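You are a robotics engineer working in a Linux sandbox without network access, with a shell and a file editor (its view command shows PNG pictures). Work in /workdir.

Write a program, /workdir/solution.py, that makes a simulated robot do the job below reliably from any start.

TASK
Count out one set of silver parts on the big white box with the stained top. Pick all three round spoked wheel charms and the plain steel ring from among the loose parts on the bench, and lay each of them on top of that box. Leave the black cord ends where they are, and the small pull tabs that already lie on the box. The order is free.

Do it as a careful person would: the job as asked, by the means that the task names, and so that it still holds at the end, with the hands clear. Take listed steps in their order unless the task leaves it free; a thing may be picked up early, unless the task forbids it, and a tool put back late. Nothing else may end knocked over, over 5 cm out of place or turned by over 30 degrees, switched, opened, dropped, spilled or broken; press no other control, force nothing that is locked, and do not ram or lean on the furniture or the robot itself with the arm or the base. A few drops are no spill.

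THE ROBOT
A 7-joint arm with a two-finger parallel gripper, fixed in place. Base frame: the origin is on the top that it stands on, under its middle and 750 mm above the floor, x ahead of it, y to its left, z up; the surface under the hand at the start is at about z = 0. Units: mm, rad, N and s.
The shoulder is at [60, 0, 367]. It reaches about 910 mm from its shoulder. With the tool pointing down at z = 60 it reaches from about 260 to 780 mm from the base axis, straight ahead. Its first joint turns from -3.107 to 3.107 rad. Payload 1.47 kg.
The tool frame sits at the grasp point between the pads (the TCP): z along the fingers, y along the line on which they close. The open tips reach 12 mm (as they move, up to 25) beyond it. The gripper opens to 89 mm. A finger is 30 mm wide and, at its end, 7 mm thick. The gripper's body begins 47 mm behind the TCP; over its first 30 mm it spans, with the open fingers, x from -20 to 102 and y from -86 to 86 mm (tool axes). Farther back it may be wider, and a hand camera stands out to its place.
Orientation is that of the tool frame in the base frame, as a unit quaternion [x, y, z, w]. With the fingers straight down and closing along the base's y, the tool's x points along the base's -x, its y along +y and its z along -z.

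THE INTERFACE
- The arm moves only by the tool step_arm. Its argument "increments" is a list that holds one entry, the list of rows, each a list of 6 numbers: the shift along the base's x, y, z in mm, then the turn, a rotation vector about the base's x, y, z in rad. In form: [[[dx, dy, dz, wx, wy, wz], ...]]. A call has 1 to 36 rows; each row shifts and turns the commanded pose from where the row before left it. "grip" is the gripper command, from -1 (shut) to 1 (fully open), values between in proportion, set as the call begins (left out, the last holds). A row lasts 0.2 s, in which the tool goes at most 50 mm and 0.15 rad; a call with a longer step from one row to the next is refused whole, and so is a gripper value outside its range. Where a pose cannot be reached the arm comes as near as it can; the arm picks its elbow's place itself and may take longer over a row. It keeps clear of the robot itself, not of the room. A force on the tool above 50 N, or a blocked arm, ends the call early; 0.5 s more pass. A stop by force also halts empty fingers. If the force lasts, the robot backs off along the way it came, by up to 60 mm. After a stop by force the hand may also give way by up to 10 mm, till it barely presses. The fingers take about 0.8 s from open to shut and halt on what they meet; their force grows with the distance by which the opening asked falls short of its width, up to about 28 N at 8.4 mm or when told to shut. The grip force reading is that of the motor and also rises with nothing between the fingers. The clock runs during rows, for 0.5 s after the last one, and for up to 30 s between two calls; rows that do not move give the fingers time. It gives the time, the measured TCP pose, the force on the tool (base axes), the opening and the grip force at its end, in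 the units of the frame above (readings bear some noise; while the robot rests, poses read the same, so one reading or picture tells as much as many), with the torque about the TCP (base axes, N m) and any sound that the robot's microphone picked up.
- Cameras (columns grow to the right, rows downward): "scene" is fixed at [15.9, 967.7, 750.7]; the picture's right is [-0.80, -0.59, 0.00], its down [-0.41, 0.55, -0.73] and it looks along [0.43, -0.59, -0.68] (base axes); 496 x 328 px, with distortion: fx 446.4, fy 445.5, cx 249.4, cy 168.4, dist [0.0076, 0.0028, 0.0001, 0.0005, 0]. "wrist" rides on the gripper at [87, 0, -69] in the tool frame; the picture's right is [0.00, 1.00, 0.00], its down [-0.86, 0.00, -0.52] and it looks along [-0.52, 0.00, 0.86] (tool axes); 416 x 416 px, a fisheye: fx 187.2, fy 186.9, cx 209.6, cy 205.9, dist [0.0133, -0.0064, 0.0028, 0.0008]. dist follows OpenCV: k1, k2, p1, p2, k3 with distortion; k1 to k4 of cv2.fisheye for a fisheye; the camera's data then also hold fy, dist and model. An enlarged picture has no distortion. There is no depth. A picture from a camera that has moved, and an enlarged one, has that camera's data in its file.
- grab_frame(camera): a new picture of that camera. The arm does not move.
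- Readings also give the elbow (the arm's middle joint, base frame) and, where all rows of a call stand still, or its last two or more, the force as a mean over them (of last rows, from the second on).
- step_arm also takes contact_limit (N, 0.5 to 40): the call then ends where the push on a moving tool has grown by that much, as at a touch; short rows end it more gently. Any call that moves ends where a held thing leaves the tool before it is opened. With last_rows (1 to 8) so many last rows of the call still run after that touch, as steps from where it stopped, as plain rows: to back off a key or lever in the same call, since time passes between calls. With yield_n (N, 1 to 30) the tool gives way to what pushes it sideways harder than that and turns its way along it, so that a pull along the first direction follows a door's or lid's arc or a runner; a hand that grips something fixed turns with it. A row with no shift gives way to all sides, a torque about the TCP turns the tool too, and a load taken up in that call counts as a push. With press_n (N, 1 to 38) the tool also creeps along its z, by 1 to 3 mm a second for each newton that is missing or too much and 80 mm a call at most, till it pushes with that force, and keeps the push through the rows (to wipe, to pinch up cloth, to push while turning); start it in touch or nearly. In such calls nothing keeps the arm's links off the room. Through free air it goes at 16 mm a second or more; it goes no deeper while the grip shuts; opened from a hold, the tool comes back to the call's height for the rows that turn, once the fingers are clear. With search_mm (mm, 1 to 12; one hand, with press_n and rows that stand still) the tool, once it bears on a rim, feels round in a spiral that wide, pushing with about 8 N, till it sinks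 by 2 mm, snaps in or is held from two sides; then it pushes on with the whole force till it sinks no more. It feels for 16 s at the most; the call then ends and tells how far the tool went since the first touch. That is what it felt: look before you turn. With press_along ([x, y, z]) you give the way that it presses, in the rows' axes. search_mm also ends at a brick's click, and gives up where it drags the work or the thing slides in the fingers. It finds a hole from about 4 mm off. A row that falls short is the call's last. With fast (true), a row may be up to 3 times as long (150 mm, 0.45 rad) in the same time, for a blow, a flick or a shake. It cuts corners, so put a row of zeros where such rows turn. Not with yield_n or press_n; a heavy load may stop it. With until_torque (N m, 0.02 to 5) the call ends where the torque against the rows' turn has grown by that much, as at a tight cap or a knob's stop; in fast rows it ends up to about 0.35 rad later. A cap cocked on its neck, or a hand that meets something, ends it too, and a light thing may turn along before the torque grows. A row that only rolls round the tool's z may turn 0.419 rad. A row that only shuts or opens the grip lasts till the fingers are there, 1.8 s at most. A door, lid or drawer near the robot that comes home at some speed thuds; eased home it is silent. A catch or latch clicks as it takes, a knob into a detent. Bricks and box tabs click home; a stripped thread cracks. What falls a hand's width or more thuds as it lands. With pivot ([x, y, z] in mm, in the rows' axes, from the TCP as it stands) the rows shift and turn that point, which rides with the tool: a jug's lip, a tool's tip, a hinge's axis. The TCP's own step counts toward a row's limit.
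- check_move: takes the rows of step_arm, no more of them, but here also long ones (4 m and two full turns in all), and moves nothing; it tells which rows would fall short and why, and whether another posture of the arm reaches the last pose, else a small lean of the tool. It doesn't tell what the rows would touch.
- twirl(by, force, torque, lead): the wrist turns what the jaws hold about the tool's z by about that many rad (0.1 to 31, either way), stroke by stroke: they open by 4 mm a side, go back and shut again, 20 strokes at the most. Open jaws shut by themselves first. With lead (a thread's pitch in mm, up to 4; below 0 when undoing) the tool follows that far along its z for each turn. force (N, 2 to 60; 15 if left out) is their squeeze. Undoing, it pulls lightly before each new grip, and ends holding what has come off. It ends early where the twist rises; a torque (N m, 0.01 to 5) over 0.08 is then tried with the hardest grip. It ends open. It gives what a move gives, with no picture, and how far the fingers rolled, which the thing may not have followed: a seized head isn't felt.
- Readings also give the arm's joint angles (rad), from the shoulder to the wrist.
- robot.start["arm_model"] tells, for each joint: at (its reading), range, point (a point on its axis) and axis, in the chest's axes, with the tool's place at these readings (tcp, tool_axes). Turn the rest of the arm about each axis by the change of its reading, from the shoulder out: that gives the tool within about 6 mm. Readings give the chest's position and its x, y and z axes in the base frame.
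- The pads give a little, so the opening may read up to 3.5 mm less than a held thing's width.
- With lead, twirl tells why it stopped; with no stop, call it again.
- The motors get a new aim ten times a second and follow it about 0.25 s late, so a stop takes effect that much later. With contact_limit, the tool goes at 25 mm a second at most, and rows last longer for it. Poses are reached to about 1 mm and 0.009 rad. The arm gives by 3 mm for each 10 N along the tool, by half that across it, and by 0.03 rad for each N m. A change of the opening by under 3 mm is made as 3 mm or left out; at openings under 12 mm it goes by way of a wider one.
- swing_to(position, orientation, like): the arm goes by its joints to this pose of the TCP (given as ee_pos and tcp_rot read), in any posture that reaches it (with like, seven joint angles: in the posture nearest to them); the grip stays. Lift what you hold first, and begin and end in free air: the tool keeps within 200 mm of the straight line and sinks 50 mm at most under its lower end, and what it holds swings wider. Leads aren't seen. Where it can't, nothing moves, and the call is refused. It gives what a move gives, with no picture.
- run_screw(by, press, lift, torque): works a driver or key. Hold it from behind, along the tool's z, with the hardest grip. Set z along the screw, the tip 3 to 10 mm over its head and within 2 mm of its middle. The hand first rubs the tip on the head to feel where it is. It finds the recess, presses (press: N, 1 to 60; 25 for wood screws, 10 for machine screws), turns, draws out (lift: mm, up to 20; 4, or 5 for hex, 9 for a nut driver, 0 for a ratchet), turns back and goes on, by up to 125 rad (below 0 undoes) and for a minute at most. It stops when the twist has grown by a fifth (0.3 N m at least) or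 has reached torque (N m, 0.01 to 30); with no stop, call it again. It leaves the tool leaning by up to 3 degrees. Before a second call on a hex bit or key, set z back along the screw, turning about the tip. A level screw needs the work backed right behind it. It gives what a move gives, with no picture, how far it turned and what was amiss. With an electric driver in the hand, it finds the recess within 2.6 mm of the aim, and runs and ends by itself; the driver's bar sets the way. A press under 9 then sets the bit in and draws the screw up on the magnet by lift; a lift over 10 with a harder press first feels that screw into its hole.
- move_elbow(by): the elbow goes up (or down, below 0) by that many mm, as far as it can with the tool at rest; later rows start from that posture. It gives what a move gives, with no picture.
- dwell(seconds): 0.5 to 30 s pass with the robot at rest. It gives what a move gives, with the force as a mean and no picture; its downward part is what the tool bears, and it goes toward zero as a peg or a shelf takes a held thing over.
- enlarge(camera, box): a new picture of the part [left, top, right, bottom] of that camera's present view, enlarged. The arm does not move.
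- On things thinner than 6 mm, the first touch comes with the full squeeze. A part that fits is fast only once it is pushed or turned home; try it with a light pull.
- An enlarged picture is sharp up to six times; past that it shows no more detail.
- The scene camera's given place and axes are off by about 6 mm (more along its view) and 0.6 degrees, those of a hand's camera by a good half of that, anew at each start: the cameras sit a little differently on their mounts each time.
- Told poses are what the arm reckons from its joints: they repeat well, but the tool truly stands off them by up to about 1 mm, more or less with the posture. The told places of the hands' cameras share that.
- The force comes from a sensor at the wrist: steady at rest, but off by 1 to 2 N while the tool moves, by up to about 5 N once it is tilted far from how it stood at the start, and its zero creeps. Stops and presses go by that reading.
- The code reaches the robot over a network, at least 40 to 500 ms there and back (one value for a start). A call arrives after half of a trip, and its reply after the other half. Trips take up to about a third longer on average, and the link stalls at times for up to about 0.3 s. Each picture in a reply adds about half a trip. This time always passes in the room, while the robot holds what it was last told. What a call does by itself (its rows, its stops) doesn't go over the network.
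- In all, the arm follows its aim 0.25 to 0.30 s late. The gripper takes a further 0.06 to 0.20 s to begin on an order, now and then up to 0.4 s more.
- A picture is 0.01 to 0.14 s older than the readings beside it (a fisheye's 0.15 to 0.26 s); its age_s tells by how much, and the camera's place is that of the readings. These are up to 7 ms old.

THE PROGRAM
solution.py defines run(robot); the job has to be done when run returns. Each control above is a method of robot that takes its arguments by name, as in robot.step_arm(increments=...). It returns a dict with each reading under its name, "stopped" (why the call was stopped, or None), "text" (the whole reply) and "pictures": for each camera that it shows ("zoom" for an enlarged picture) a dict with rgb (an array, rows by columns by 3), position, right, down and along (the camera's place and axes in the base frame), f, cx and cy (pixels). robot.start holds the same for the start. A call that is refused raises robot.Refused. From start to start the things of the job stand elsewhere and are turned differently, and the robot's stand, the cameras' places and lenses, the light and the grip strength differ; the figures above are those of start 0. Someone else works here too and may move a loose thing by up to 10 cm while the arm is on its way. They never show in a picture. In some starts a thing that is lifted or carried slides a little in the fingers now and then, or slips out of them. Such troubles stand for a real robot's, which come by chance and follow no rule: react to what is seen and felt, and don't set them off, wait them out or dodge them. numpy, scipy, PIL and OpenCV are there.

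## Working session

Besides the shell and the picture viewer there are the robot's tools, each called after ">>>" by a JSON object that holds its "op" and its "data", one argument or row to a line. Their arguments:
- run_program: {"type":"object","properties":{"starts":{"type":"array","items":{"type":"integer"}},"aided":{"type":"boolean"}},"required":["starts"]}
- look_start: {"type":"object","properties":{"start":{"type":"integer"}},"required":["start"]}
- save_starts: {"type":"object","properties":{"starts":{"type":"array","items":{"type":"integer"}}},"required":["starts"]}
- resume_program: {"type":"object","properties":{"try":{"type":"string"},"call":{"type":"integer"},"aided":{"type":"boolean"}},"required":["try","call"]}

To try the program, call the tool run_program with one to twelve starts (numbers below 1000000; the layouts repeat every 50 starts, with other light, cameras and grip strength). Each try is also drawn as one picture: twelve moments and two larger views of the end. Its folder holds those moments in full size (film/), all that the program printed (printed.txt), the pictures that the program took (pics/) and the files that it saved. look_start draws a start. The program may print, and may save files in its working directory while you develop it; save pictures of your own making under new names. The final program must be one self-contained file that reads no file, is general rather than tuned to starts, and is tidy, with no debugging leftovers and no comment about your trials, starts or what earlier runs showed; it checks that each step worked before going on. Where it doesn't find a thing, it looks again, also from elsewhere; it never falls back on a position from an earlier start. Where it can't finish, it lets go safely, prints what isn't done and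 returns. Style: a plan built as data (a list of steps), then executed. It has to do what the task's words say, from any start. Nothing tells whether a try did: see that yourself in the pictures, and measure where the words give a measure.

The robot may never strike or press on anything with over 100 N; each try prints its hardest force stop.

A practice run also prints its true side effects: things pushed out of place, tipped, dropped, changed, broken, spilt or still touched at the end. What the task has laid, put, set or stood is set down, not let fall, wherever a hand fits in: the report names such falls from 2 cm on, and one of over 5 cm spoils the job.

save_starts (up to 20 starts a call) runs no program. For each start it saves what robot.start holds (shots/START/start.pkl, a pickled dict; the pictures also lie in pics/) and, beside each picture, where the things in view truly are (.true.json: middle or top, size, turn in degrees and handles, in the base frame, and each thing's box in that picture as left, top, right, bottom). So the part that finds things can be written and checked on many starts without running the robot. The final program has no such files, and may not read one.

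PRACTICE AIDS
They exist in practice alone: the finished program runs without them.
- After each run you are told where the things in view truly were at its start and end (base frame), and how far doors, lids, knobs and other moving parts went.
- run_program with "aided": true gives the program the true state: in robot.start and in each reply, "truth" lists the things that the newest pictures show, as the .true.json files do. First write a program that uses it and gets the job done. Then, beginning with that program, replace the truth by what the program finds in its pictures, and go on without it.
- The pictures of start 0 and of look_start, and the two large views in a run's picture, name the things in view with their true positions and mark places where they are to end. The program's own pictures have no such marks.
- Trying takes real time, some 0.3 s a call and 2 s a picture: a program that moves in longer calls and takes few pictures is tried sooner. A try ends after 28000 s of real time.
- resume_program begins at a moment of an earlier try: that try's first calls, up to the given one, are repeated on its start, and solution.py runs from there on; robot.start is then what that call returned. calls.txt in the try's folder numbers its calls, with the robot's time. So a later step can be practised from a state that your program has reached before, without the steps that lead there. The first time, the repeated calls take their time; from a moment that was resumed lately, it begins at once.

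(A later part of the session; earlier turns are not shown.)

>>> {"op": "run_program", "data": {
  "starts": [7047,7048,7049,7003,7011,7016,7019,7027,7029,7034,7040,7042]
}}

```text
start 7047: the program ran to its end; ended at 401 s after 184 calls; force stops 0; side effects: none; picture: runs/056_start7047/film.png
truly, at the start (base frame, mm): wheel charm middle [406.0, 376.0, 2.0], turned 114.0 degrees; white counting box top top [671.0, 652.0, 90.0], turned -93.0 degrees; wheel charm middle [413.0, 306.0, 2.0], turned 120.0 degrees; wheel charm middle [444.0, 476.0, 2.0], turned -62.0 degrees; steel ring middle [405.0, 246.0, 2.0], turned -82.0 degrees; cord end middle [270.0, 400.0, 5.0], turned -50.0 degrees; cord end middle [380.0, 530.0, 5.0], turned -90.0 degrees; long zip puller middle [604.0, 348.0, 18.0], turned 25.0 degrees; zip pull tab middle [641.0, 532.0, 91.0], turned -20.0 degrees; open parts carton middle [677.0, 367.0, 72.0], turned -90.0 degrees; zip pull tab middle [670.0, 310.0, 14.0], turned -106.0 degrees
truly, at the end (base frame, mm): wheel charm middle [631.0, 636.0, 92.0], turned -24.0 degrees; white counting box top top [671.0, 652.0, 90.0], turned -93.0 degrees; wheel charm middle [601.0, 592.0, 92.0], turned 15.0 degrees; wheel charm middle [588.0, 627.0, 92.0], turned -73.0 degrees; steel ring middle [580.0, 558.0, 92.0], turned -178.0 degrees; cord end middle [270.0, 400.0, 5.0], turned -50.0 degrees; long zip puller middle [560.0, 342.0, 17.0], turned 2.0 degrees; cord end middle [570.0, 317.0, 9.0], turned -89.0 degrees; zip pull tab middle [556.0, 382.0, 11.0], turned -162.0 degrees; cord end middle [574.0, 303.0, 9.0], turned 24.0 degrees; cord end middle [566.0, 354.0, 9.0], turned -4.0 degrees; zip pull tab middle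 [582.0, 317.0, 15.0], turned -137.0 degrees; cord end middle [579.0, 280.0, 9.0], turned 44.0 degrees; zip pull tab middle [585.0, 266.0, 14.0], turned 9.0 degrees; zip pull tab middle [574.0, 365.0, 16.0], turned -25.0 degrees; cord end middle [380.0, 530.0, 5.0], turned -90.0 degrees
lay steel ring 1 of 1 on the box: stopped in row 11: the held thing left the tool; the commanded pose is now the measured one
lay wheel charm 2 of 3 on the box: the fingers did not touch down at the expected height
steel ring: 1 of 1 on the box
wheel charm: 3 of 3 on the box

start 7048: the program ran to its end; ended at 291 s after 152 calls; force stops 0; side effects: none; picture: runs/056_start7048/film.png
truly, at the start (base frame, mm): wheel charm middle [353.0, 406.0, 2.0], turned -171.0 degrees; white counting box top top [671.0, 651.0, 90.0], turned -93.0 degrees; wheel charm middle [318.0, 520.0, 2.0], turned -67.0 degrees; wheel charm middle [440.0, 540.0, 2.0], turned 40.0 degrees; steel ring middle [361.0, 245.0, 2.0], turned 93.0 degrees; long zip puller middle [560.0, 341.0, 17.0], turned 2.0 degrees; zip pull tab middle [582.0, 317.0, 15.0], turned -137.0 degrees; zip pull tab middle [593.0, 331.0, 16.0], turned 10.0 degrees; teardrop zip puller middle [581.0, 374.0, 14.0], turned -148.0 degrees; zip pull tab middle [585.0, 266.0, 14.0], turned 9.0 degrees; zip pull tab middle [602.0, 322.0, 13.0], turned 28.0 degrees; long zip puller middle [604.0, 348.0, 18.0], turned 25.0 degrees; cord end middle [595.0, 354.0, 9.0], turned 41.0 degrees; zip pull tab middle [609.0, 276.0, 16.0], turned -115.0 degrees; cord end middle [599.0, 281.0, 9.0], turned -36.0 degrees; cord end middle [603.0, 291.0, 9.0], turned -37.0 degrees
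truly, at the end (base frame, mm): wheel charm middle [644.0, 598.0, 92.0], turned -170.0 degrees; white counting box top top [671.0, 651.0, 90.0], turned -93.0 degrees; wheel charm middle [617.0, 565.0, 92.0], turned -53.0 degrees; wheel charm middle [588.0, 621.0, 92.0], turned -59.0 degrees; steel ring middle [582.0, 586.0, 92.0], turned 91.0 degrees; cord end middle [270.0, 400.0, 5.0], turned -50.0 degrees; long zip puller middle [560.0, 341.0, 17.0], turned 2.0 degrees; cord end middle [569.0, 287.0, 9.0], turned 36.0 degrees; cord end middle [575.0, 261.0, 9.0], turned -50.0 degrees; cord end middle [570.0, 317.0, 9.0], turned -89.0 degrees; cord end middle [574.0, 303.0, 9.0], turned 24.0 degrees; zip pull tab middle [585.0, 266.0, 14.0], turned 9.0 degrees; cord end middle [579.0, 279.0, 9.0], turned 44.0 degrees; zip pull tab middle [582.0, 317.0, 15.0], turned -137.0 degrees; zip pull tab middle [556.0, 382.0, 11.0], turned -162.0 degrees; cord end middle [566.0, 354.0, 9.0], turned -4.0 degrees
steel ring: 1 of 1 on the box
wheel charm: 3 of 3 on the box

start 7049: the program ran to its end; ended at 543 s after 290 calls; force stops 0; side effects: cord end was pushed out of place; steel ring was dropped, not set down; steel ring was let fall 6 cm into its place; picture: runs/056_start7049/film.png
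truly, at the start (base frame, mm): wheel charm middle [309.0, 391.0, 2.0], turned -164.0 degrees; white counting box top top [723.0, 340.0, 90.0], turned -138.0 degrees; wheel charm middle [549.0, 488.0, 2.0], turned -160.0 degrees; wheel charm middle [404.0, 537.0, 2.0], turned -1.0 degrees; steel ring middle [501.0, 573.0, 2.0], turned 78.0 degrees; blue tissue pack middle [378.0, -67.0, 23.0]; cord end middle [501.0, 3.0, 9.0], turned -131.0 degrees; cord end middle [487.0, 18.0, 9.0], turned -95.0 degrees; cord end middle [518.0, -1.0, 9.0], turned -121.0 degrees; cord end middle [472.0, 24.0, 9.0], turned -18.0 degrees; zip pull tab middle [549.0, -4.0, 16.0], turned 169.0 degrees; zip pull tab middle [525.0, 23.0, 14.0], turned -104.0 degrees; zip pull tab middle [484.0, 49.0, 14.0], turned -150.0 degrees; cord end middle [468.0, 37.0, 9.0], turned -9.0 degrees; cord end middle [507.0, 26.0, 9.0], turned -107.0 degrees; cord end middle [561.0, -50.0, 9.0], turned 39.0 degrees
truly, at the end (base frame, mm): wheel charm middle [643.0, 326.0, 92.0], turned 174.0 degrees; white counting box top top [723.0, 340.0, 90.0], turned -138.0 degrees; wheel charm middle [648.0, 378.0, 92.0], turned -159.0 degrees; wheel charm middle [690.0, 325.0, 92.0], turned -9.0 degrees; steel ring middle [599.0, 343.0, 92.0], turned -148.0 degrees; open parts carton middle [526.0, 134.0, 72.0], turned -135.0 degrees; long zip puller middle [426.0, 198.0, 17.0], turned -43.0 degrees; zip pull tab middle [424.0, 165.0, 15.0], turned 178.0 degrees; zip pull tab middle [442.0, 167.0, 16.0], turned -34.0 degrees; zip pull tab middle [415.0, 198.0, 14.0], turned 19.0 degrees; zip pull tab middle [414.0, 118.0, 16.0], turned -160.0 degrees; zip pull tab middle [390.0, 127.0, 14.0], turned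 -36.0 degrees; long zip puller middle [462.0, 172.0, 18.0], turned -20.0 degrees; zip pull tab middle [452.0, 205.0, 16.0], turned -70.0 degrees; zip pull tab middle [442.0, 154.0, 13.0], turned -17.0 degrees; cord end middle [397.0, 185.0, 9.0], turned -34.0 degrees
lay steel ring 1 of 1 on the box: stopped in row 8: the held thing left the tool; the commanded pose is now the measured one
lay steel ring 1 of 1 on the box: the hand cannot get at a steel ring
lay steel ring 1 of 1 on the box: the hand cannot get at a steel ring
steel ring: 1 of 1 on the box
wheel charm: 3 of 3 on the box

start 7003: the program ran to its end; ended at 386 s after 195 calls; force stops 0; side effects: none; picture: runs/056_start7003/film.png
truly, at the start (base frame, mm): wheel charm middle [339.0, 480.0, 2.0], turned 46.0 degrees; white counting box top top [671.0, 651.0, 90.0], turned -93.0 degrees; wheel charm middle [366.0, 639.0, 2.0], turned 74.0 degrees; wheel charm middle [431.0, 249.0, 2.0], turned -27.0 degrees; steel ring middle [450.0, 382.0, 2.0], turned -78.0 degrees; cord end middle [270.0, 400.0, 5.0], turned -50.0 degrees; cord end middle [380.0, 530.0, 5.0], turned -90.0 degrees; long zip puller middle [604.0, 348.0, 18.0], turned 25.0 degrees
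truly, at the end (base frame, mm): wheel charm middle [592.0, 674.0, 92.0], turned 51.0 degrees; white counting box top top [671.0, 651.0, 90.0], turned -93.0 degrees; wheel charm middle [588.0, 628.0, 92.0], turned 71.0 degrees; wheel charm middle [612.0, 581.0, 92.0], turned -97.0 degrees; steel ring middle [581.0, 582.0, 92.0], turned -97.0 degrees; cord end middle [270.0, 400.0, 5.0], turned -50.0 degrees; long zip puller middle [560.0, 341.0, 17.0], turned 2.0 degrees; cord end middle [570.0, 317.0, 9.0], turned -89.0 degrees; zip pull tab middle [556.0, 382.0, 11.0], turned -162.0 degrees; cord end middle [574.0, 303.0, 9.0], turned 24.0 degrees; cord end middle [566.0, 354.0, 9.0], turned -4.0 degrees; zip pull tab middle [582.0, 317.0, 15.0], turned -137.0 degrees; cord end middle [579.0, 279.0, 9.0], turned 44.0 degrees; zip pull tab middle [585.0, 266.0, 14.0], turned 9.0 degrees; zip pull tab middle [574.0, 365.0, 16.0], turned -25.0 degrees; cord end middle [380.0, 530.0, 5.0], turned -90.0 degrees
lay wheel charm 1 of 3 on the box: stopped in row 7: the held thing left the tool; the commanded pose is now the measured one
lay wheel charm 2 of 3 on the box: stopped in row 23: the held thing left the tool; the commanded pose is now the measured one
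steel ring: 1 of 1 on the box
wheel charm: 3 of 3 on the box

start 7011: the program ran to its end; ended at 320 s after 152 calls; force stops 0; side effects: none; picture: runs/056_start7011/film.png
truly, at the start (base frame, mm): wheel charm middle [361.0, 264.0, 2.0], turned 151.0 degrees; white counting box top top [671.0, 651.0, 90.0], turned -93.0 degrees; wheel charm middle [343.0, 330.0, 2.0], turned 126.0 degrees; wheel charm middle [441.0, 501.0, 2.0], turned -30.0 degrees; steel ring middle [314.0, 424.0, 2.0], turned 158.0 degrees; cord end middle [270.0, 400.0, 5.0], turned -50.0 degrees; cord end middle [380.0, 530.0, 5.0], turned -90.0 degrees; zip pull tab middle [641.0, 532.0, 91.0], turned -20.0 degrees; zip pull tab middle [609.0, 276.0, 16.0], turned -115.0 degrees; zip pull tab middle [641.0, 350.0, 16.0], turned 32.0 degrees; zip pull tab middle [630.0, 312.0, 10.0], turned -1.0 degrees; open parts carton middle [677.0, 367.0, 72.0], turned -90.0 degrees; teardrop zip puller middle [651.0, 376.0, 14.0], turned -12.0 degrees
truly, at the end (base frame, mm): wheel charm middle [590.0, 641.0, 92.0], turned 154.0 degrees; white counting box top top [671.0, 651.0, 90.0], turned -93.0 degrees; wheel charm middle [626.0, 570.0, 92.0], turned 126.0 degrees; wheel charm middle [587.0, 600.0, 92.0], turned -151.0 degrees; steel ring middle [581.0, 565.0, 92.0], turned 171.0 degrees; cord end middle [270.0, 400.0, 5.0], turned -50.0 degrees; long zip puller middle [560.0, 341.0, 17.0], turned 2.0 degrees; cord end middle [569.0, 287.0, 9.0], turned 36.0 degrees; cord end middle [575.0, 261.0, 9.0], turned -50.0 degrees; cord end middle [570.0, 317.0, 9.0], turned -89.0 degrees; cord end middle [574.0, 303.0, 9.0], turned 24.0 degrees; zip pull tab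 middle [585.0, 266.0, 14.0], turned 9.0 degrees; cord end middle [579.0, 279.0, 9.0], turned 44.0 degrees; zip pull tab middle [582.0, 317.0, 15.0], turned -137.0 degrees; zip pull tab middle [556.0, 382.0, 11.0], turned -162.0 degrees; cord end middle [566.0, 354.0, 9.0], turned -4.0 degrees
steel ring: 1 of 1 on the box
wheel charm: 3 of 3 on the box

start 7016: the program ran to its end; ended at 322 s after 172 calls; force stops 0; side effects: none; picture: runs/056_start7016/film.png
truly, at the start (base frame, mm): wheel charm middle [297.0, 236.0, 2.0], turned -78.0 degrees; white counting box top top [723.0, 340.0, 90.0], turned -138.0 degrees; wheel charm middle [429.0, 405.0, 2.0], turned 48.0 degrees; wheel charm middle [404.0, 519.0, 2.0], turned 94.0 degrees; steel ring middle [441.0, 563.0, 2.0], turned 119.0 degrees; open parts carton middle [526.0, 135.0, 72.0], turned -135.0 degrees; zip pull tab middle [465.0, 63.0, 14.0], turned -175.0 degrees; zip pull tab middle [484.0, 49.0, 14.0], turned -150.0 degrees; zip pull tab middle [494.0, 71.0, 14.0], turned 139.0 degrees; zip pull tab middle [443.0, 99.0, 15.0], turned -6.0 degrees; zip pull tab middle [457.0, 97.0, 14.0], turned -50.0 degrees; zip pull tab middle [481.0, 100.0, 14.0], turned -151.0 degrees; zip pull tab middle [507.0, 52.0, 14.0], turned 52.0 degrees; zip pull tab middle [502.0, 93.0, 15.0], turned -24.0 degrees; zip pull tab middle [504.0, 104.0, 15.0], turned -12.0 degrees; cord end middle [444.0, 60.0, 9.0], turned 28.0 degrees
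truly, at the end (base frame, mm): wheel charm middle [692.0, 322.0, 92.0], turned -168.0 degrees; white counting box top top [723.0, 340.0, 90.0], turned -138.0 degrees; wheel charm middle [586.0, 328.0, 92.0], turned 2.0 degrees; wheel charm middle [665.0, 365.0, 92.0], turned 94.0 degrees; steel ring middle [627.0, 372.0, 92.0], turned 119.0 degrees; open parts carton middle [526.0, 135.0, 72.0], turned -135.0 degrees; zip pull tab middle [414.0, 118.0, 16.0], turned -160.0 degrees; zip pull tab middle [423.0, 166.0, 15.0], turned 178.0 degrees; zip pull tab middle [441.0, 168.0, 16.0], turned -35.0 degrees; zip pull tab middle [426.0, 118.0, 15.0], turned 119.0 degrees; zip pull tab middle [389.0, 128.0, 14.0], turned -36.0 degrees; long zip puller middle [425.0, 199.0, 17.0], turned -43.0 degrees; long zip puller middle [461.0, 173.0, 18.0], turned -20.0 degrees; zip pull tab middle [441.0, 155.0, 13.0], turned -17.0 degrees; teardrop zip puller middle [442.0, 144.0, 12.0], turned 35.0 degrees; zip pull tab middle [414.0, 199.0, 14.0], turned 19.0 degrees
steel ring: 1 of 1 on the box
wheel charm: 3 of 3 on the box

start 7019: the program ran to its end; ended at 328 s after 170 calls; force stops 0; side effects: none; picture: runs/056_start7019/film.png
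truly, at the start (base frame, mm): wheel charm middle [374.0, 225.0, 2.0], turned 8.0 degrees; white counting box top top [671.0, 652.0, 90.0], turned -93.0 degrees; wheel charm middle [300.0, 556.0, 2.0], turned 24.0 degrees; wheel charm middle [414.0, 229.0, 2.0], turned 178.0 degrees; steel ring middle [442.0, 386.0, 2.0], turned -144.0 degrees
truly, at the end (base frame, mm): wheel charm middle [591.0, 658.0, 92.0], turned 39.0 degrees; white counting box top top [671.0, 652.0, 90.0], turned -93.0 degrees; wheel charm middle [589.0, 616.0, 92.0], turned 21.0 degrees; wheel charm middle [623.0, 569.0, 92.0], turned -177.0 degrees; steel ring middle [581.0, 580.0, 92.0], turned -143.0 degrees; cord end middle [270.0, 400.0, 5.0], turned -50.0 degrees; long zip puller middle [560.0, 342.0, 17.0], turned 2.0 degrees; cord end middle [569.0, 287.0, 9.0], turned 36.0 degrees; cord end middle [575.0, 261.0, 9.0], turned -50.0 degrees; cord end middle [570.0, 317.0, 9.0], turned -89.0 degrees; cord end middle [574.0, 303.0, 9.0], turned 24.0 degrees; zip pull tab middle [585.0, 266.0, 14.0], turned 9.0 degrees; cord end middle [579.0, 280.0, 9.0], turned 44.0 degrees; zip pull tab middle [582.0, 317.0, 15.0], turned -137.0 degrees; zip pull tab middle [556.0, 382.0, 11.0], turned -162.0 degrees; cord end middle [566.0, 354.0, 9.0], turned -4.0 degrees
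steel ring: 1 of 1 on the box
wheel charm: 3 of 3 on the box

start 7027: the program ran to its end; ended at 425 s after 195 calls; force stops 0; side effects: none; picture: runs/056_start7027/film.png
truly, at the start (base frame, mm): wheel charm middle [467.0, 409.0, 2.0], turned -147.0 degrees; white counting box top top [723.0, 340.0, 90.0], turned -138.0 degrees; wheel charm middle [383.0, 527.0, 2.0], turned 123.0 degrees; wheel charm middle [272.0, 198.0, 2.0], turned -40.0 degrees; steel ring middle [554.0, 521.0, 2.0], turned 30.0 degrees; cord end middle [262.0, 445.0, 5.0], turned -95.0 degrees; long zip puller middle [425.0, 199.0, 17.0], turned -43.0 degrees; cord end middle [393.0, 154.0, 9.0], turned -9.0 degrees; zip pull tab middle [451.0, 230.0, 11.0], turned 153.0 degrees; zip pull tab middle [452.0, 206.0, 16.0], turned -70.0 degrees; cord end middle [431.0, 460.0, 5.0], turned -135.0 degrees; cord end middle [395.0, 142.0, 9.0], turned -1.0 degrees; zip pull tab middle [389.0, 128.0, 14.0], turned -36.0 degrees; teardrop zip puller middle [463.0, 207.0, 14.0], turned 167.0 degrees; zip pull tab middle [441.0, 168.0, 16.0], turned -35.0 degrees; zip pull tab middle [414.0, 118.0, 16.0], turned -160.0 degrees
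truly, at the end (base frame, mm): wheel charm middle [654.0, 388.0, 92.0], turned -162.0 degrees; white counting box top top [723.0, 340.0, 90.0], turned -138.0 degrees; wheel charm middle [587.0, 328.0, 92.0], turned 123.0 degrees; wheel charm middle [694.0, 318.0, 92.0], turned -118.0 degrees; steel ring middle [623.0, 366.0, 92.0], turned 33.0 degrees; open parts carton middle [526.0, 134.0, 72.0], turned -135.0 degrees; zip pull tab middle [414.0, 118.0, 16.0], turned -160.0 degrees; zip pull tab middle [423.0, 166.0, 15.0], turned 178.0 degrees; zip pull tab middle [441.0, 168.0, 16.0], turned -35.0 degrees; zip pull tab middle [426.0, 118.0, 15.0], turned 119.0 degrees; zip pull tab middle [389.0, 128.0, 14.0], turned -36.0 degrees; long zip puller middle [425.0, 199.0, 17.0], turned -43.0 degrees; long zip puller middle [461.0, 173.0, 18.0], turned -20.0 degrees; zip pull tab middle [442.0, 155.0, 13.0], turned -17.0 degrees; teardrop zip puller middle [442.0, 144.0, 12.0], turned 35.0 degrees; zip pull tab middle [414.0, 199.0, 14.0], turned 19.0 degrees
steel ring: 1 of 1 on the box
wheel charm: 3 of 3 on the box

start 7029: the program ran to its end; ended at 383 s after 196 calls; force stops 0; side effects: none; picture: runs/056_start7029/film.png
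truly, at the start (base frame, mm): wheel charm middle [415.0, 368.0, 2.0], turned -138.0 degrees; white counting box top top [688.0, 305.0, 90.0], turned -138.0 degrees; wheel charm middle [480.0, 490.0, 2.0], turned 48.0 degrees; wheel charm middle [365.0, 489.0, 2.0], turned 159.0 degrees; steel ring middle [509.0, 444.0, 2.0], turned 120.0 degrees; open parts carton middle [491.0, 99.0, 72.0], turned -135.0 degrees; zip pull tab middle [498.0, -10.0, 18.0], turned 75.0 degrees; zip pull tab middle [508.0, 1.0, 18.0], turned -86.0 degrees; zip pull tab middle [490.0, -13.0, 14.0], turned -104.0 degrees; zip pull tab middle [449.0, 13.0, 14.0], turned -150.0 degrees; zip pull tab middle [472.0, 17.0, 14.0], turned 52.0 degrees; zip pull tab middle [503.0, -41.0, 14.0], turned -117.0 degrees; zip pull tab middle [458.0, 35.0, 14.0], turned 139.0 degrees; zip pull tab middle [514.0, -40.0, 16.0], turned 169.0 degrees; zip pull tab middle [430.0, 28.0, 14.0], turned -175.0 degrees; cord end middle [472.0, -9.0, 9.0], turned -107.0 degrees
truly, at the end (base frame, mm): wheel charm middle [553.0, 291.0, 92.0], turned 132.0 degrees; white counting box top top [688.0, 305.0, 90.0], turned -138.0 degrees; wheel charm middle [630.0, 360.0, 92.0], turned 48.0 degrees; wheel charm middle [592.0, 306.0, 92.0], turned 158.0 degrees; steel ring middle [600.0, 342.0, 92.0], turned 32.0 degrees; open parts carton middle [491.0, 99.0, 72.0], turned -135.0 degrees; long zip puller middle [390.0, 164.0, 17.0], turned -43.0 degrees; zip pull tab middle [416.0, 171.0, 16.0], turned -70.0 degrees; long zip puller middle [426.0, 137.0, 18.0], turned -20.0 degrees; zip pull tab middle [406.0, 133.0, 16.0], turned -35.0 degrees; teardrop zip puller middle [428.0, 172.0, 14.0], turned 167.0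 degrees; zip pull tab middle [388.0, 131.0, 15.0], turned 178.0 degrees; zip pull tab middle [452.0, 186.0, 16.0], turned 125.0 degrees; long zip puller middle [439.0, 145.0, 14.0], turned -107.0 degrees; zip pull tab middle [416.0, 195.0, 11.0], turned 153.0 degrees; zip pull tab middle [582.0, 241.0, 91.0], turned -65.0 degrees
lay steel ring 1 of 1 on the box: stopped in row 4: the held thing left the tool; the commanded pose is now the measured one
steel ring: 1 of 1 on the box
wheel charm: 3 of 3 on the box

start 7034: the program ran to its end; ended at 271 s after 148 calls; force stops 0; side effects: none; picture: runs/056_start7034/film.png
truly, at the start (base frame, mm): wheel charm middle [344.0, 152.0, 2.0], turned 119.0 degrees; white counting box top top [751.0, -171.0, 90.0], turned 177.0 degrees; wheel charm middle [762.0, 113.0, 2.0], turned 47.0 degrees; wheel charm middle [371.0, 83.0, 2.0], turned -18.0 degrees; steel ring middle [500.0, 167.0, 2.0], turned 78.0 degrees; cord end middle [500.0, 230.0, 5.0], turned -140.0 degrees; cord end middle [630.0, 120.0, 5.0], turned 180.0 degrees; long zip puller middle [441.0, -60.0, 17.0], turned -88.0 degrees; zip pull tab middle [482.0, -56.0, 11.0], turned 108.0 degrees
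truly, at the end (base frame, mm): wheel charm middle [728.0, -141.0, 92.0], turned 120.0 degrees; white counting box top top [751.0, -171.0, 90.0], turned 177.0 degrees; wheel charm middle [750.0, -93.0, 92.0], turned 46.0 degrees; wheel charm middle [677.0, -94.0, 92.0], turned -122.0 degrees; steel ring middle [642.0, -82.0, 92.0], turned 77.0 degrees; open parts carton middle [467.0, -177.0, 72.0], turned 180.0 degrees; long zip puller middle [448.0, -104.0, 18.0], turned -65.0 degrees; zip pull tab middle [431.0, -93.0, 16.0], turned -80.0 degrees; zip pull tab middle [434.0, -128.0, 15.0], turned -123.0 degrees; zip pull tab middle [450.0, -142.0, 16.0], turned -58.0 degrees; zip pull tab middle [385.0, -118.0, 15.0], turned 74.0 degrees; zip pull tab middle [422.0, -102.0, 13.0], turned -62.0 degrees; zip pull tab middle [376.0, -109.0, 16.0], turned 155.0 degrees; zip pull tab middle [417.0, -82.0, 15.0], turned 133.0 degrees; teardrop zip puller middle [414.0, -111.0, 12.0], turned -10.0 degrees; zip pull tab middle [440.0, -151.0, 14.0], turned -126.0 degrees
steel ring: 1 of 1 on the box
wheel charm: 3 of 3 on the box

start 7040: the program ran to its end; ended at 320 s after 158 calls; force stops 0; side effects: none; picture: runs/056_start7040/film.png
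truly, at the start (base frame, mm): wheel charm middle [373.0, 313.0, 2.0], turned -76.0 degrees; white counting box top top [723.0, 340.0, 90.0], turned -138.0 degrees; wheel charm middle [469.0, 487.0, 2.0], turned 152.0 degrees; wheel charm middle [289.0, 407.0, 2.0], turned -138.0 degrees; steel ring middle [283.0, 342.0, 2.0], turned -68.0 degrees; teardrop zip puller middle [463.0, 207.0, 14.0], turned 167.0 degrees; zip pull tab middle [488.0, 222.0, 16.0], turned 125.0 degrees; zip pull tab middle [505.0, 260.0, 14.0], turned 97.0 degrees; zip pull tab middle [441.0, 168.0, 16.0], turned -35.0 degrees; cord end middle [498.0, 244.0, 9.0], turned -130.0 degrees; long zip puller middle [461.0, 173.0, 18.0], turned -20.0 degrees; cord end middle [459.0, 183.0, 9.0], turned -4.0 degrees; long zip puller middle [474.0, 180.0, 14.0], turned -107.0 degrees; zip pull tab middle [441.0, 155.0, 13.0], turned -17.0 degrees; cord end middle [506.0, 226.0, 9.0], turned -90.0 degrees; zip pull tab middle [523.0, 238.0, 14.0], turned -169.0 degrees
truly, at the end (base frame, mm): wheel charm middle [702.0, 306.0, 92.0], turned -105.0 degrees; white counting box top top [723.0, 340.0, 90.0], turned -138.0 degrees; wheel charm middle [614.0, 348.0, 92.0], turned 151.0 degrees; wheel charm middle [647.0, 376.0, 92.0], turned -64.0 degrees; steel ring middle [586.0, 327.0, 92.0], turned -69.0 degrees; open parts carton middle [526.0, 135.0, 72.0], turned -135.0 degrees; zip pull tab middle [414.0, 118.0, 16.0], turned -160.0 degrees; zip pull tab middle [423.0, 166.0, 15.0], turned 178.0 degrees; zip pull tab middle [441.0, 168.0, 16.0], turned -35.0 degrees; zip pull tab middle [426.0, 118.0, 15.0], turned 119.0 degrees; zip pull tab middle [389.0, 128.0, 14.0], turned -36.0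 degrees; long zip puller middle [425.0, 199.0, 17.0], turned -43.0 degrees; long zip puller middle [461.0, 173.0, 18.0], turned -20.0 degrees; zip pull tab middle [441.0, 155.0, 13.0], turned -17.0 degrees; teardrop zip puller middle [442.0, 144.0, 12.0], turned 35.0 degrees; zip pull tab middle [414.0, 199.0, 14.0], turned 19.0 degrees
steel ring: 1 of 1 on the box
wheel charm: 3 of 3 on the box

start 7042: the program ran to its end; ended at 395 s after 222 calls; force stops 0; side effects: none; picture: runs/056_start7042/film.png
truly, at the start (base frame, mm): wheel charm middle [300.0, 351.0, 2.0], turned -69.0 degrees; white counting box top top [688.0, 305.0, 90.0], turned -138.0 degrees; wheel charm middle [360.0, 467.0, 2.0], turned -135.0 degrees; wheel charm middle [290.0, 218.0, 2.0], turned -171.0 degrees; steel ring middle [419.0, 383.0, 2.0], turned -87.0 degrees; open parts carton middle [491.0, 99.0, 72.0], turned -135.0 degrees; zip pull tab middle [508.0, 1.0, 18.0], turned -86.0 degrees; zip pull tab middle [498.0, -10.0, 18.0], turned 75.0 degrees; zip pull tab middle [472.0, 17.0, 14.0], turned 52.0 degrees; zip pull tab middle [490.0, -13.0, 14.0], turned -104.0 degrees; zip pull tab middle [485.0, 46.0, 14.0], turned -180.0 degrees; zip pull tab middle [458.0, 35.0, 14.0], turned 139.0 degrees; zip pull tab middle [535.0, -3.0, 16.0], turned 43.0 degrees; zip pull tab middle [449.0, 13.0, 14.0], turned -150.0 degrees; zip pull tab middle [466.0, 58.0, 15.0], turned -24.0 degrees; zip pull tab middle [514.0, -40.0, 16.0], turned 169.0 degrees
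truly, at the end (base frame, mm): wheel charm middle [579.0, 314.0, 92.0], turned -70.0 degrees; white counting box top top [688.0, 305.0, 90.0], turned -138.0 degrees; wheel charm middle [612.0, 343.0, 92.0], turned -89.0 degrees; wheel charm middle [653.0, 292.0, 92.0], turned 113.0 degrees; steel ring middle [548.0, 293.0, 92.0], turned -178.0 degrees; open parts carton middle [491.0, 99.0, 72.0], turned -135.0 degrees; long zip puller middle [426.0, 137.0, 18.0], turned -20.0 degrees; zip pull tab middle [406.0, 133.0, 16.0], turned -35.0 degrees; long zip puller middle [390.0, 164.0, 17.0], turned -43.0 degrees; zip pull tab middle [416.0, 171.0, 16.0], turned -70.0 degrees; zip pull tab middle [388.0, 131.0, 15.0], turned 178.0 degrees; zip pull tab middle [433.0, 110.0, 15.0], turned -78.0 degrees; long zip puller middle [439.0, 145.0, 14.0], turned -107.0 degrees; zip pull tab middle [406.0, 120.0, 13.0], turned -17.0 degrees; teardrop zip puller middle [428.0, 172.0, 14.0], turned 167.0 degrees; zip pull tab middle [453.0, 112.0, 16.0], turned -13.0 degrees
steel ring: 1 of 1 on the box
wheel charm: 3 of 3 on the box
```

```bash
cd /workdir; md5sum solution.py dev/main.py dev/main_v11.py; ls runs | tail -20; ls runs/056_start7049 runs/056_start7049/film; cat runs/056_start7049/printed.txt; cat runs/056_start7049/calls.txt | head -150
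```

```text
a9b24a1651f2e14981d1a344022c46e1  solution.py
a9b24a1651f2e14981d1a344022c46e1  dev/main.py
a9b24a1651f2e14981d1a344022c46e1  dev/main_v11.py
055_start339
055_start440
055_start441
055_start442
055_start443
055_start444
055_start445
055_start446
056_start7003
056_start7011
056_start7016
056_start7019
056_start7027
056_start7029
056_start7034
056_start7040
056_start7042
056_start7047
056_start7048
056_start7049
runs/056_start7049:
calls.txt
film
film.png
pics
printed.txt
solution.py

runs/056_start7049/film:
00_0s.png
01_23s.png
02_49s.png
03_74s.png
04_106s.png
05_138s.png
06_174s.png
07_225s.png
08_287s.png
09_357s.png
10_449s.png
11_543s.png
lay steel ring 1 of 1 on the box: stopped in row 8: the held thing left the tool; the commanded pose is now the measured one
lay steel ring 1 of 1 on the box: the hand cannot get at a steel ring
lay steel ring 1 of 1 on the box: the hand cannot get at a steel ring
steel ring: 1 of 1 on the box
wheel charm: 3 of 3 on the box
1 0.1 s grab_frame
2 4.2 s step_arm
3 7.5 s swing_to
4 10.2 s step_arm
5 11.2 s dwell
6 11.3 s grab_frame
7 11.9 s enlarge
8 12.4 s enlarge
9 12.5 s enlarge
10 17.4 s step_arm
11 18.5 s dwell
12 18.6 s grab_frame
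13 19.4 s enlarge
14 22.7 s step_arm
15 23.7 s dwell
16 23.8 s grab_frame
17 24.8 s enlarge
18 28.9 s step_arm
19 29.9 s dwell
20 30.0 s grab_frame
21 31.3 s enlarge
22 34.6 s step_arm
23 35.7 s dwell
24 35.8 s grab_frame
25 37.2 s enlarge
26 42.8 s step_arm
27 43.9 s dwell
28 44.0 s enlarge
29 48.6 s step_arm
30 49.7 s dwell
31 49.8 s enlarge
32 52.3 s step_arm
33 53.4 s dwell
34 53.4 s enlarge
35 57.3 s step_arm
36 58.4 s dwell
37 58.5 s enlarge
38 61.4 s step_arm
39 62.5 s dwell
40 62.5 s enlarge
41 67.2 s step_arm
42 68.3 s dwell
43 68.4 s enlarge
44 73.9 s step_arm
45 75.0 s dwell
46 75.1 s grab_frame
47 75.7 s enlarge
48 76.0 s enlarge
49 76.2 s enlarge
50 81.9 s step_arm
51 83.0 s dwell
52 83.0 s grab_frame
53 84.8 s enlarge
54 90.4 s step_arm
55 91.8 s step_arm
56 99.6 s step_arm
57 101.3 s step_arm
58 104.9 s step_arm
59 105.8 s step_arm
60 107.3 s step_arm
61 108.9 s step_arm
62 110.5 s step_arm
63 111.6 s dwell
64 111.7 s grab_frame
65 113.5 s enlarge
66 115.5 s step_arm
67 116.6 s dwell
68 116.7 s grab_frame
69 118.8 s enlarge
70 121.6 s step_arm
71 123.0 s step_arm
72 130.0 s step_arm
73 131.1 s dwell
74 131.1 s enlarge
75 132.4 s step_arm
76 134.3 s step_arm
77 135.5 s step_arm
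78 137.7 s step_arm
79 140.1 s step_arm
80 141.1 s dwell
81 142.3 s step_arm
82 143.3 s step_arm
83 145.2 s step_arm
84 146.7 s step_arm
85 147.8 s dwell
86 147.9 s grab_frame
87 148.5 s enlarge
88 148.8 s enlarge
89 149.0 s enlarge
90 155.4 s step_arm
91 156.5 s dwell
92 156.6 s grab_frame
93 158.8 s enlarge
94 161.1 s step_arm
95 162.1 s dwell
96 162.2 s grab_frame
97 164.5 s enlarge
98 168.9 s dwell
99 169.7 s step_arm
100 171.1 s step_arm
101 172.2 s dwell
102 172.3 s grab_frame
103 174.5 s enlarge
104 179.0 s dwell
105 179.8 s step_arm
106 181.2 s step_arm
107 182.2 s dwell
108 182.3 s grab_frame
109 184.5 s enlarge
110 189.3 s step_arm
111 193.2 s step_arm
112 201.0 s step_arm
113 202.0 s step_arm
114 203.5 s step_arm
115 207.9 s step_arm
116 208.7 s step_arm
117 210.4 s step_arm
118 212.1 s step_arm
119 215.9 s step_arm
120 217.0 s dwell
121 217.1 s grab_frame
122 219.3 s enlarge
123 221.2 s step_arm
124 222.3 s dwell
125 222.4 s grab_frame
126 224.6 s enlarge
127 229.0 s step_arm
128 233.0 s step_arm
129 240.8 s step_arm
130 241.8 s step_arm
131 243.3 s step_arm
132 247.7 s step_arm
133 248.6 s step_arm
134 250.3 s step_arm
135 252.0 s step_arm
136 255.8 s step_arm
137 256.9 s dwell
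138 257.0 s grab_frame
139 259.2 s enlarge
140 261.1 s step_arm
141 262.1 s dwell
142 262.2 s grab_frame
143 264.4 s enlarge
144 268.8 s step_arm
145 272.6 s step_arm
146 280.4 s step_arm
147 281.4 s step_arm
148 282.9 s step_arm
149 287.3 s step_arm
150 288.3 s step_arm
```

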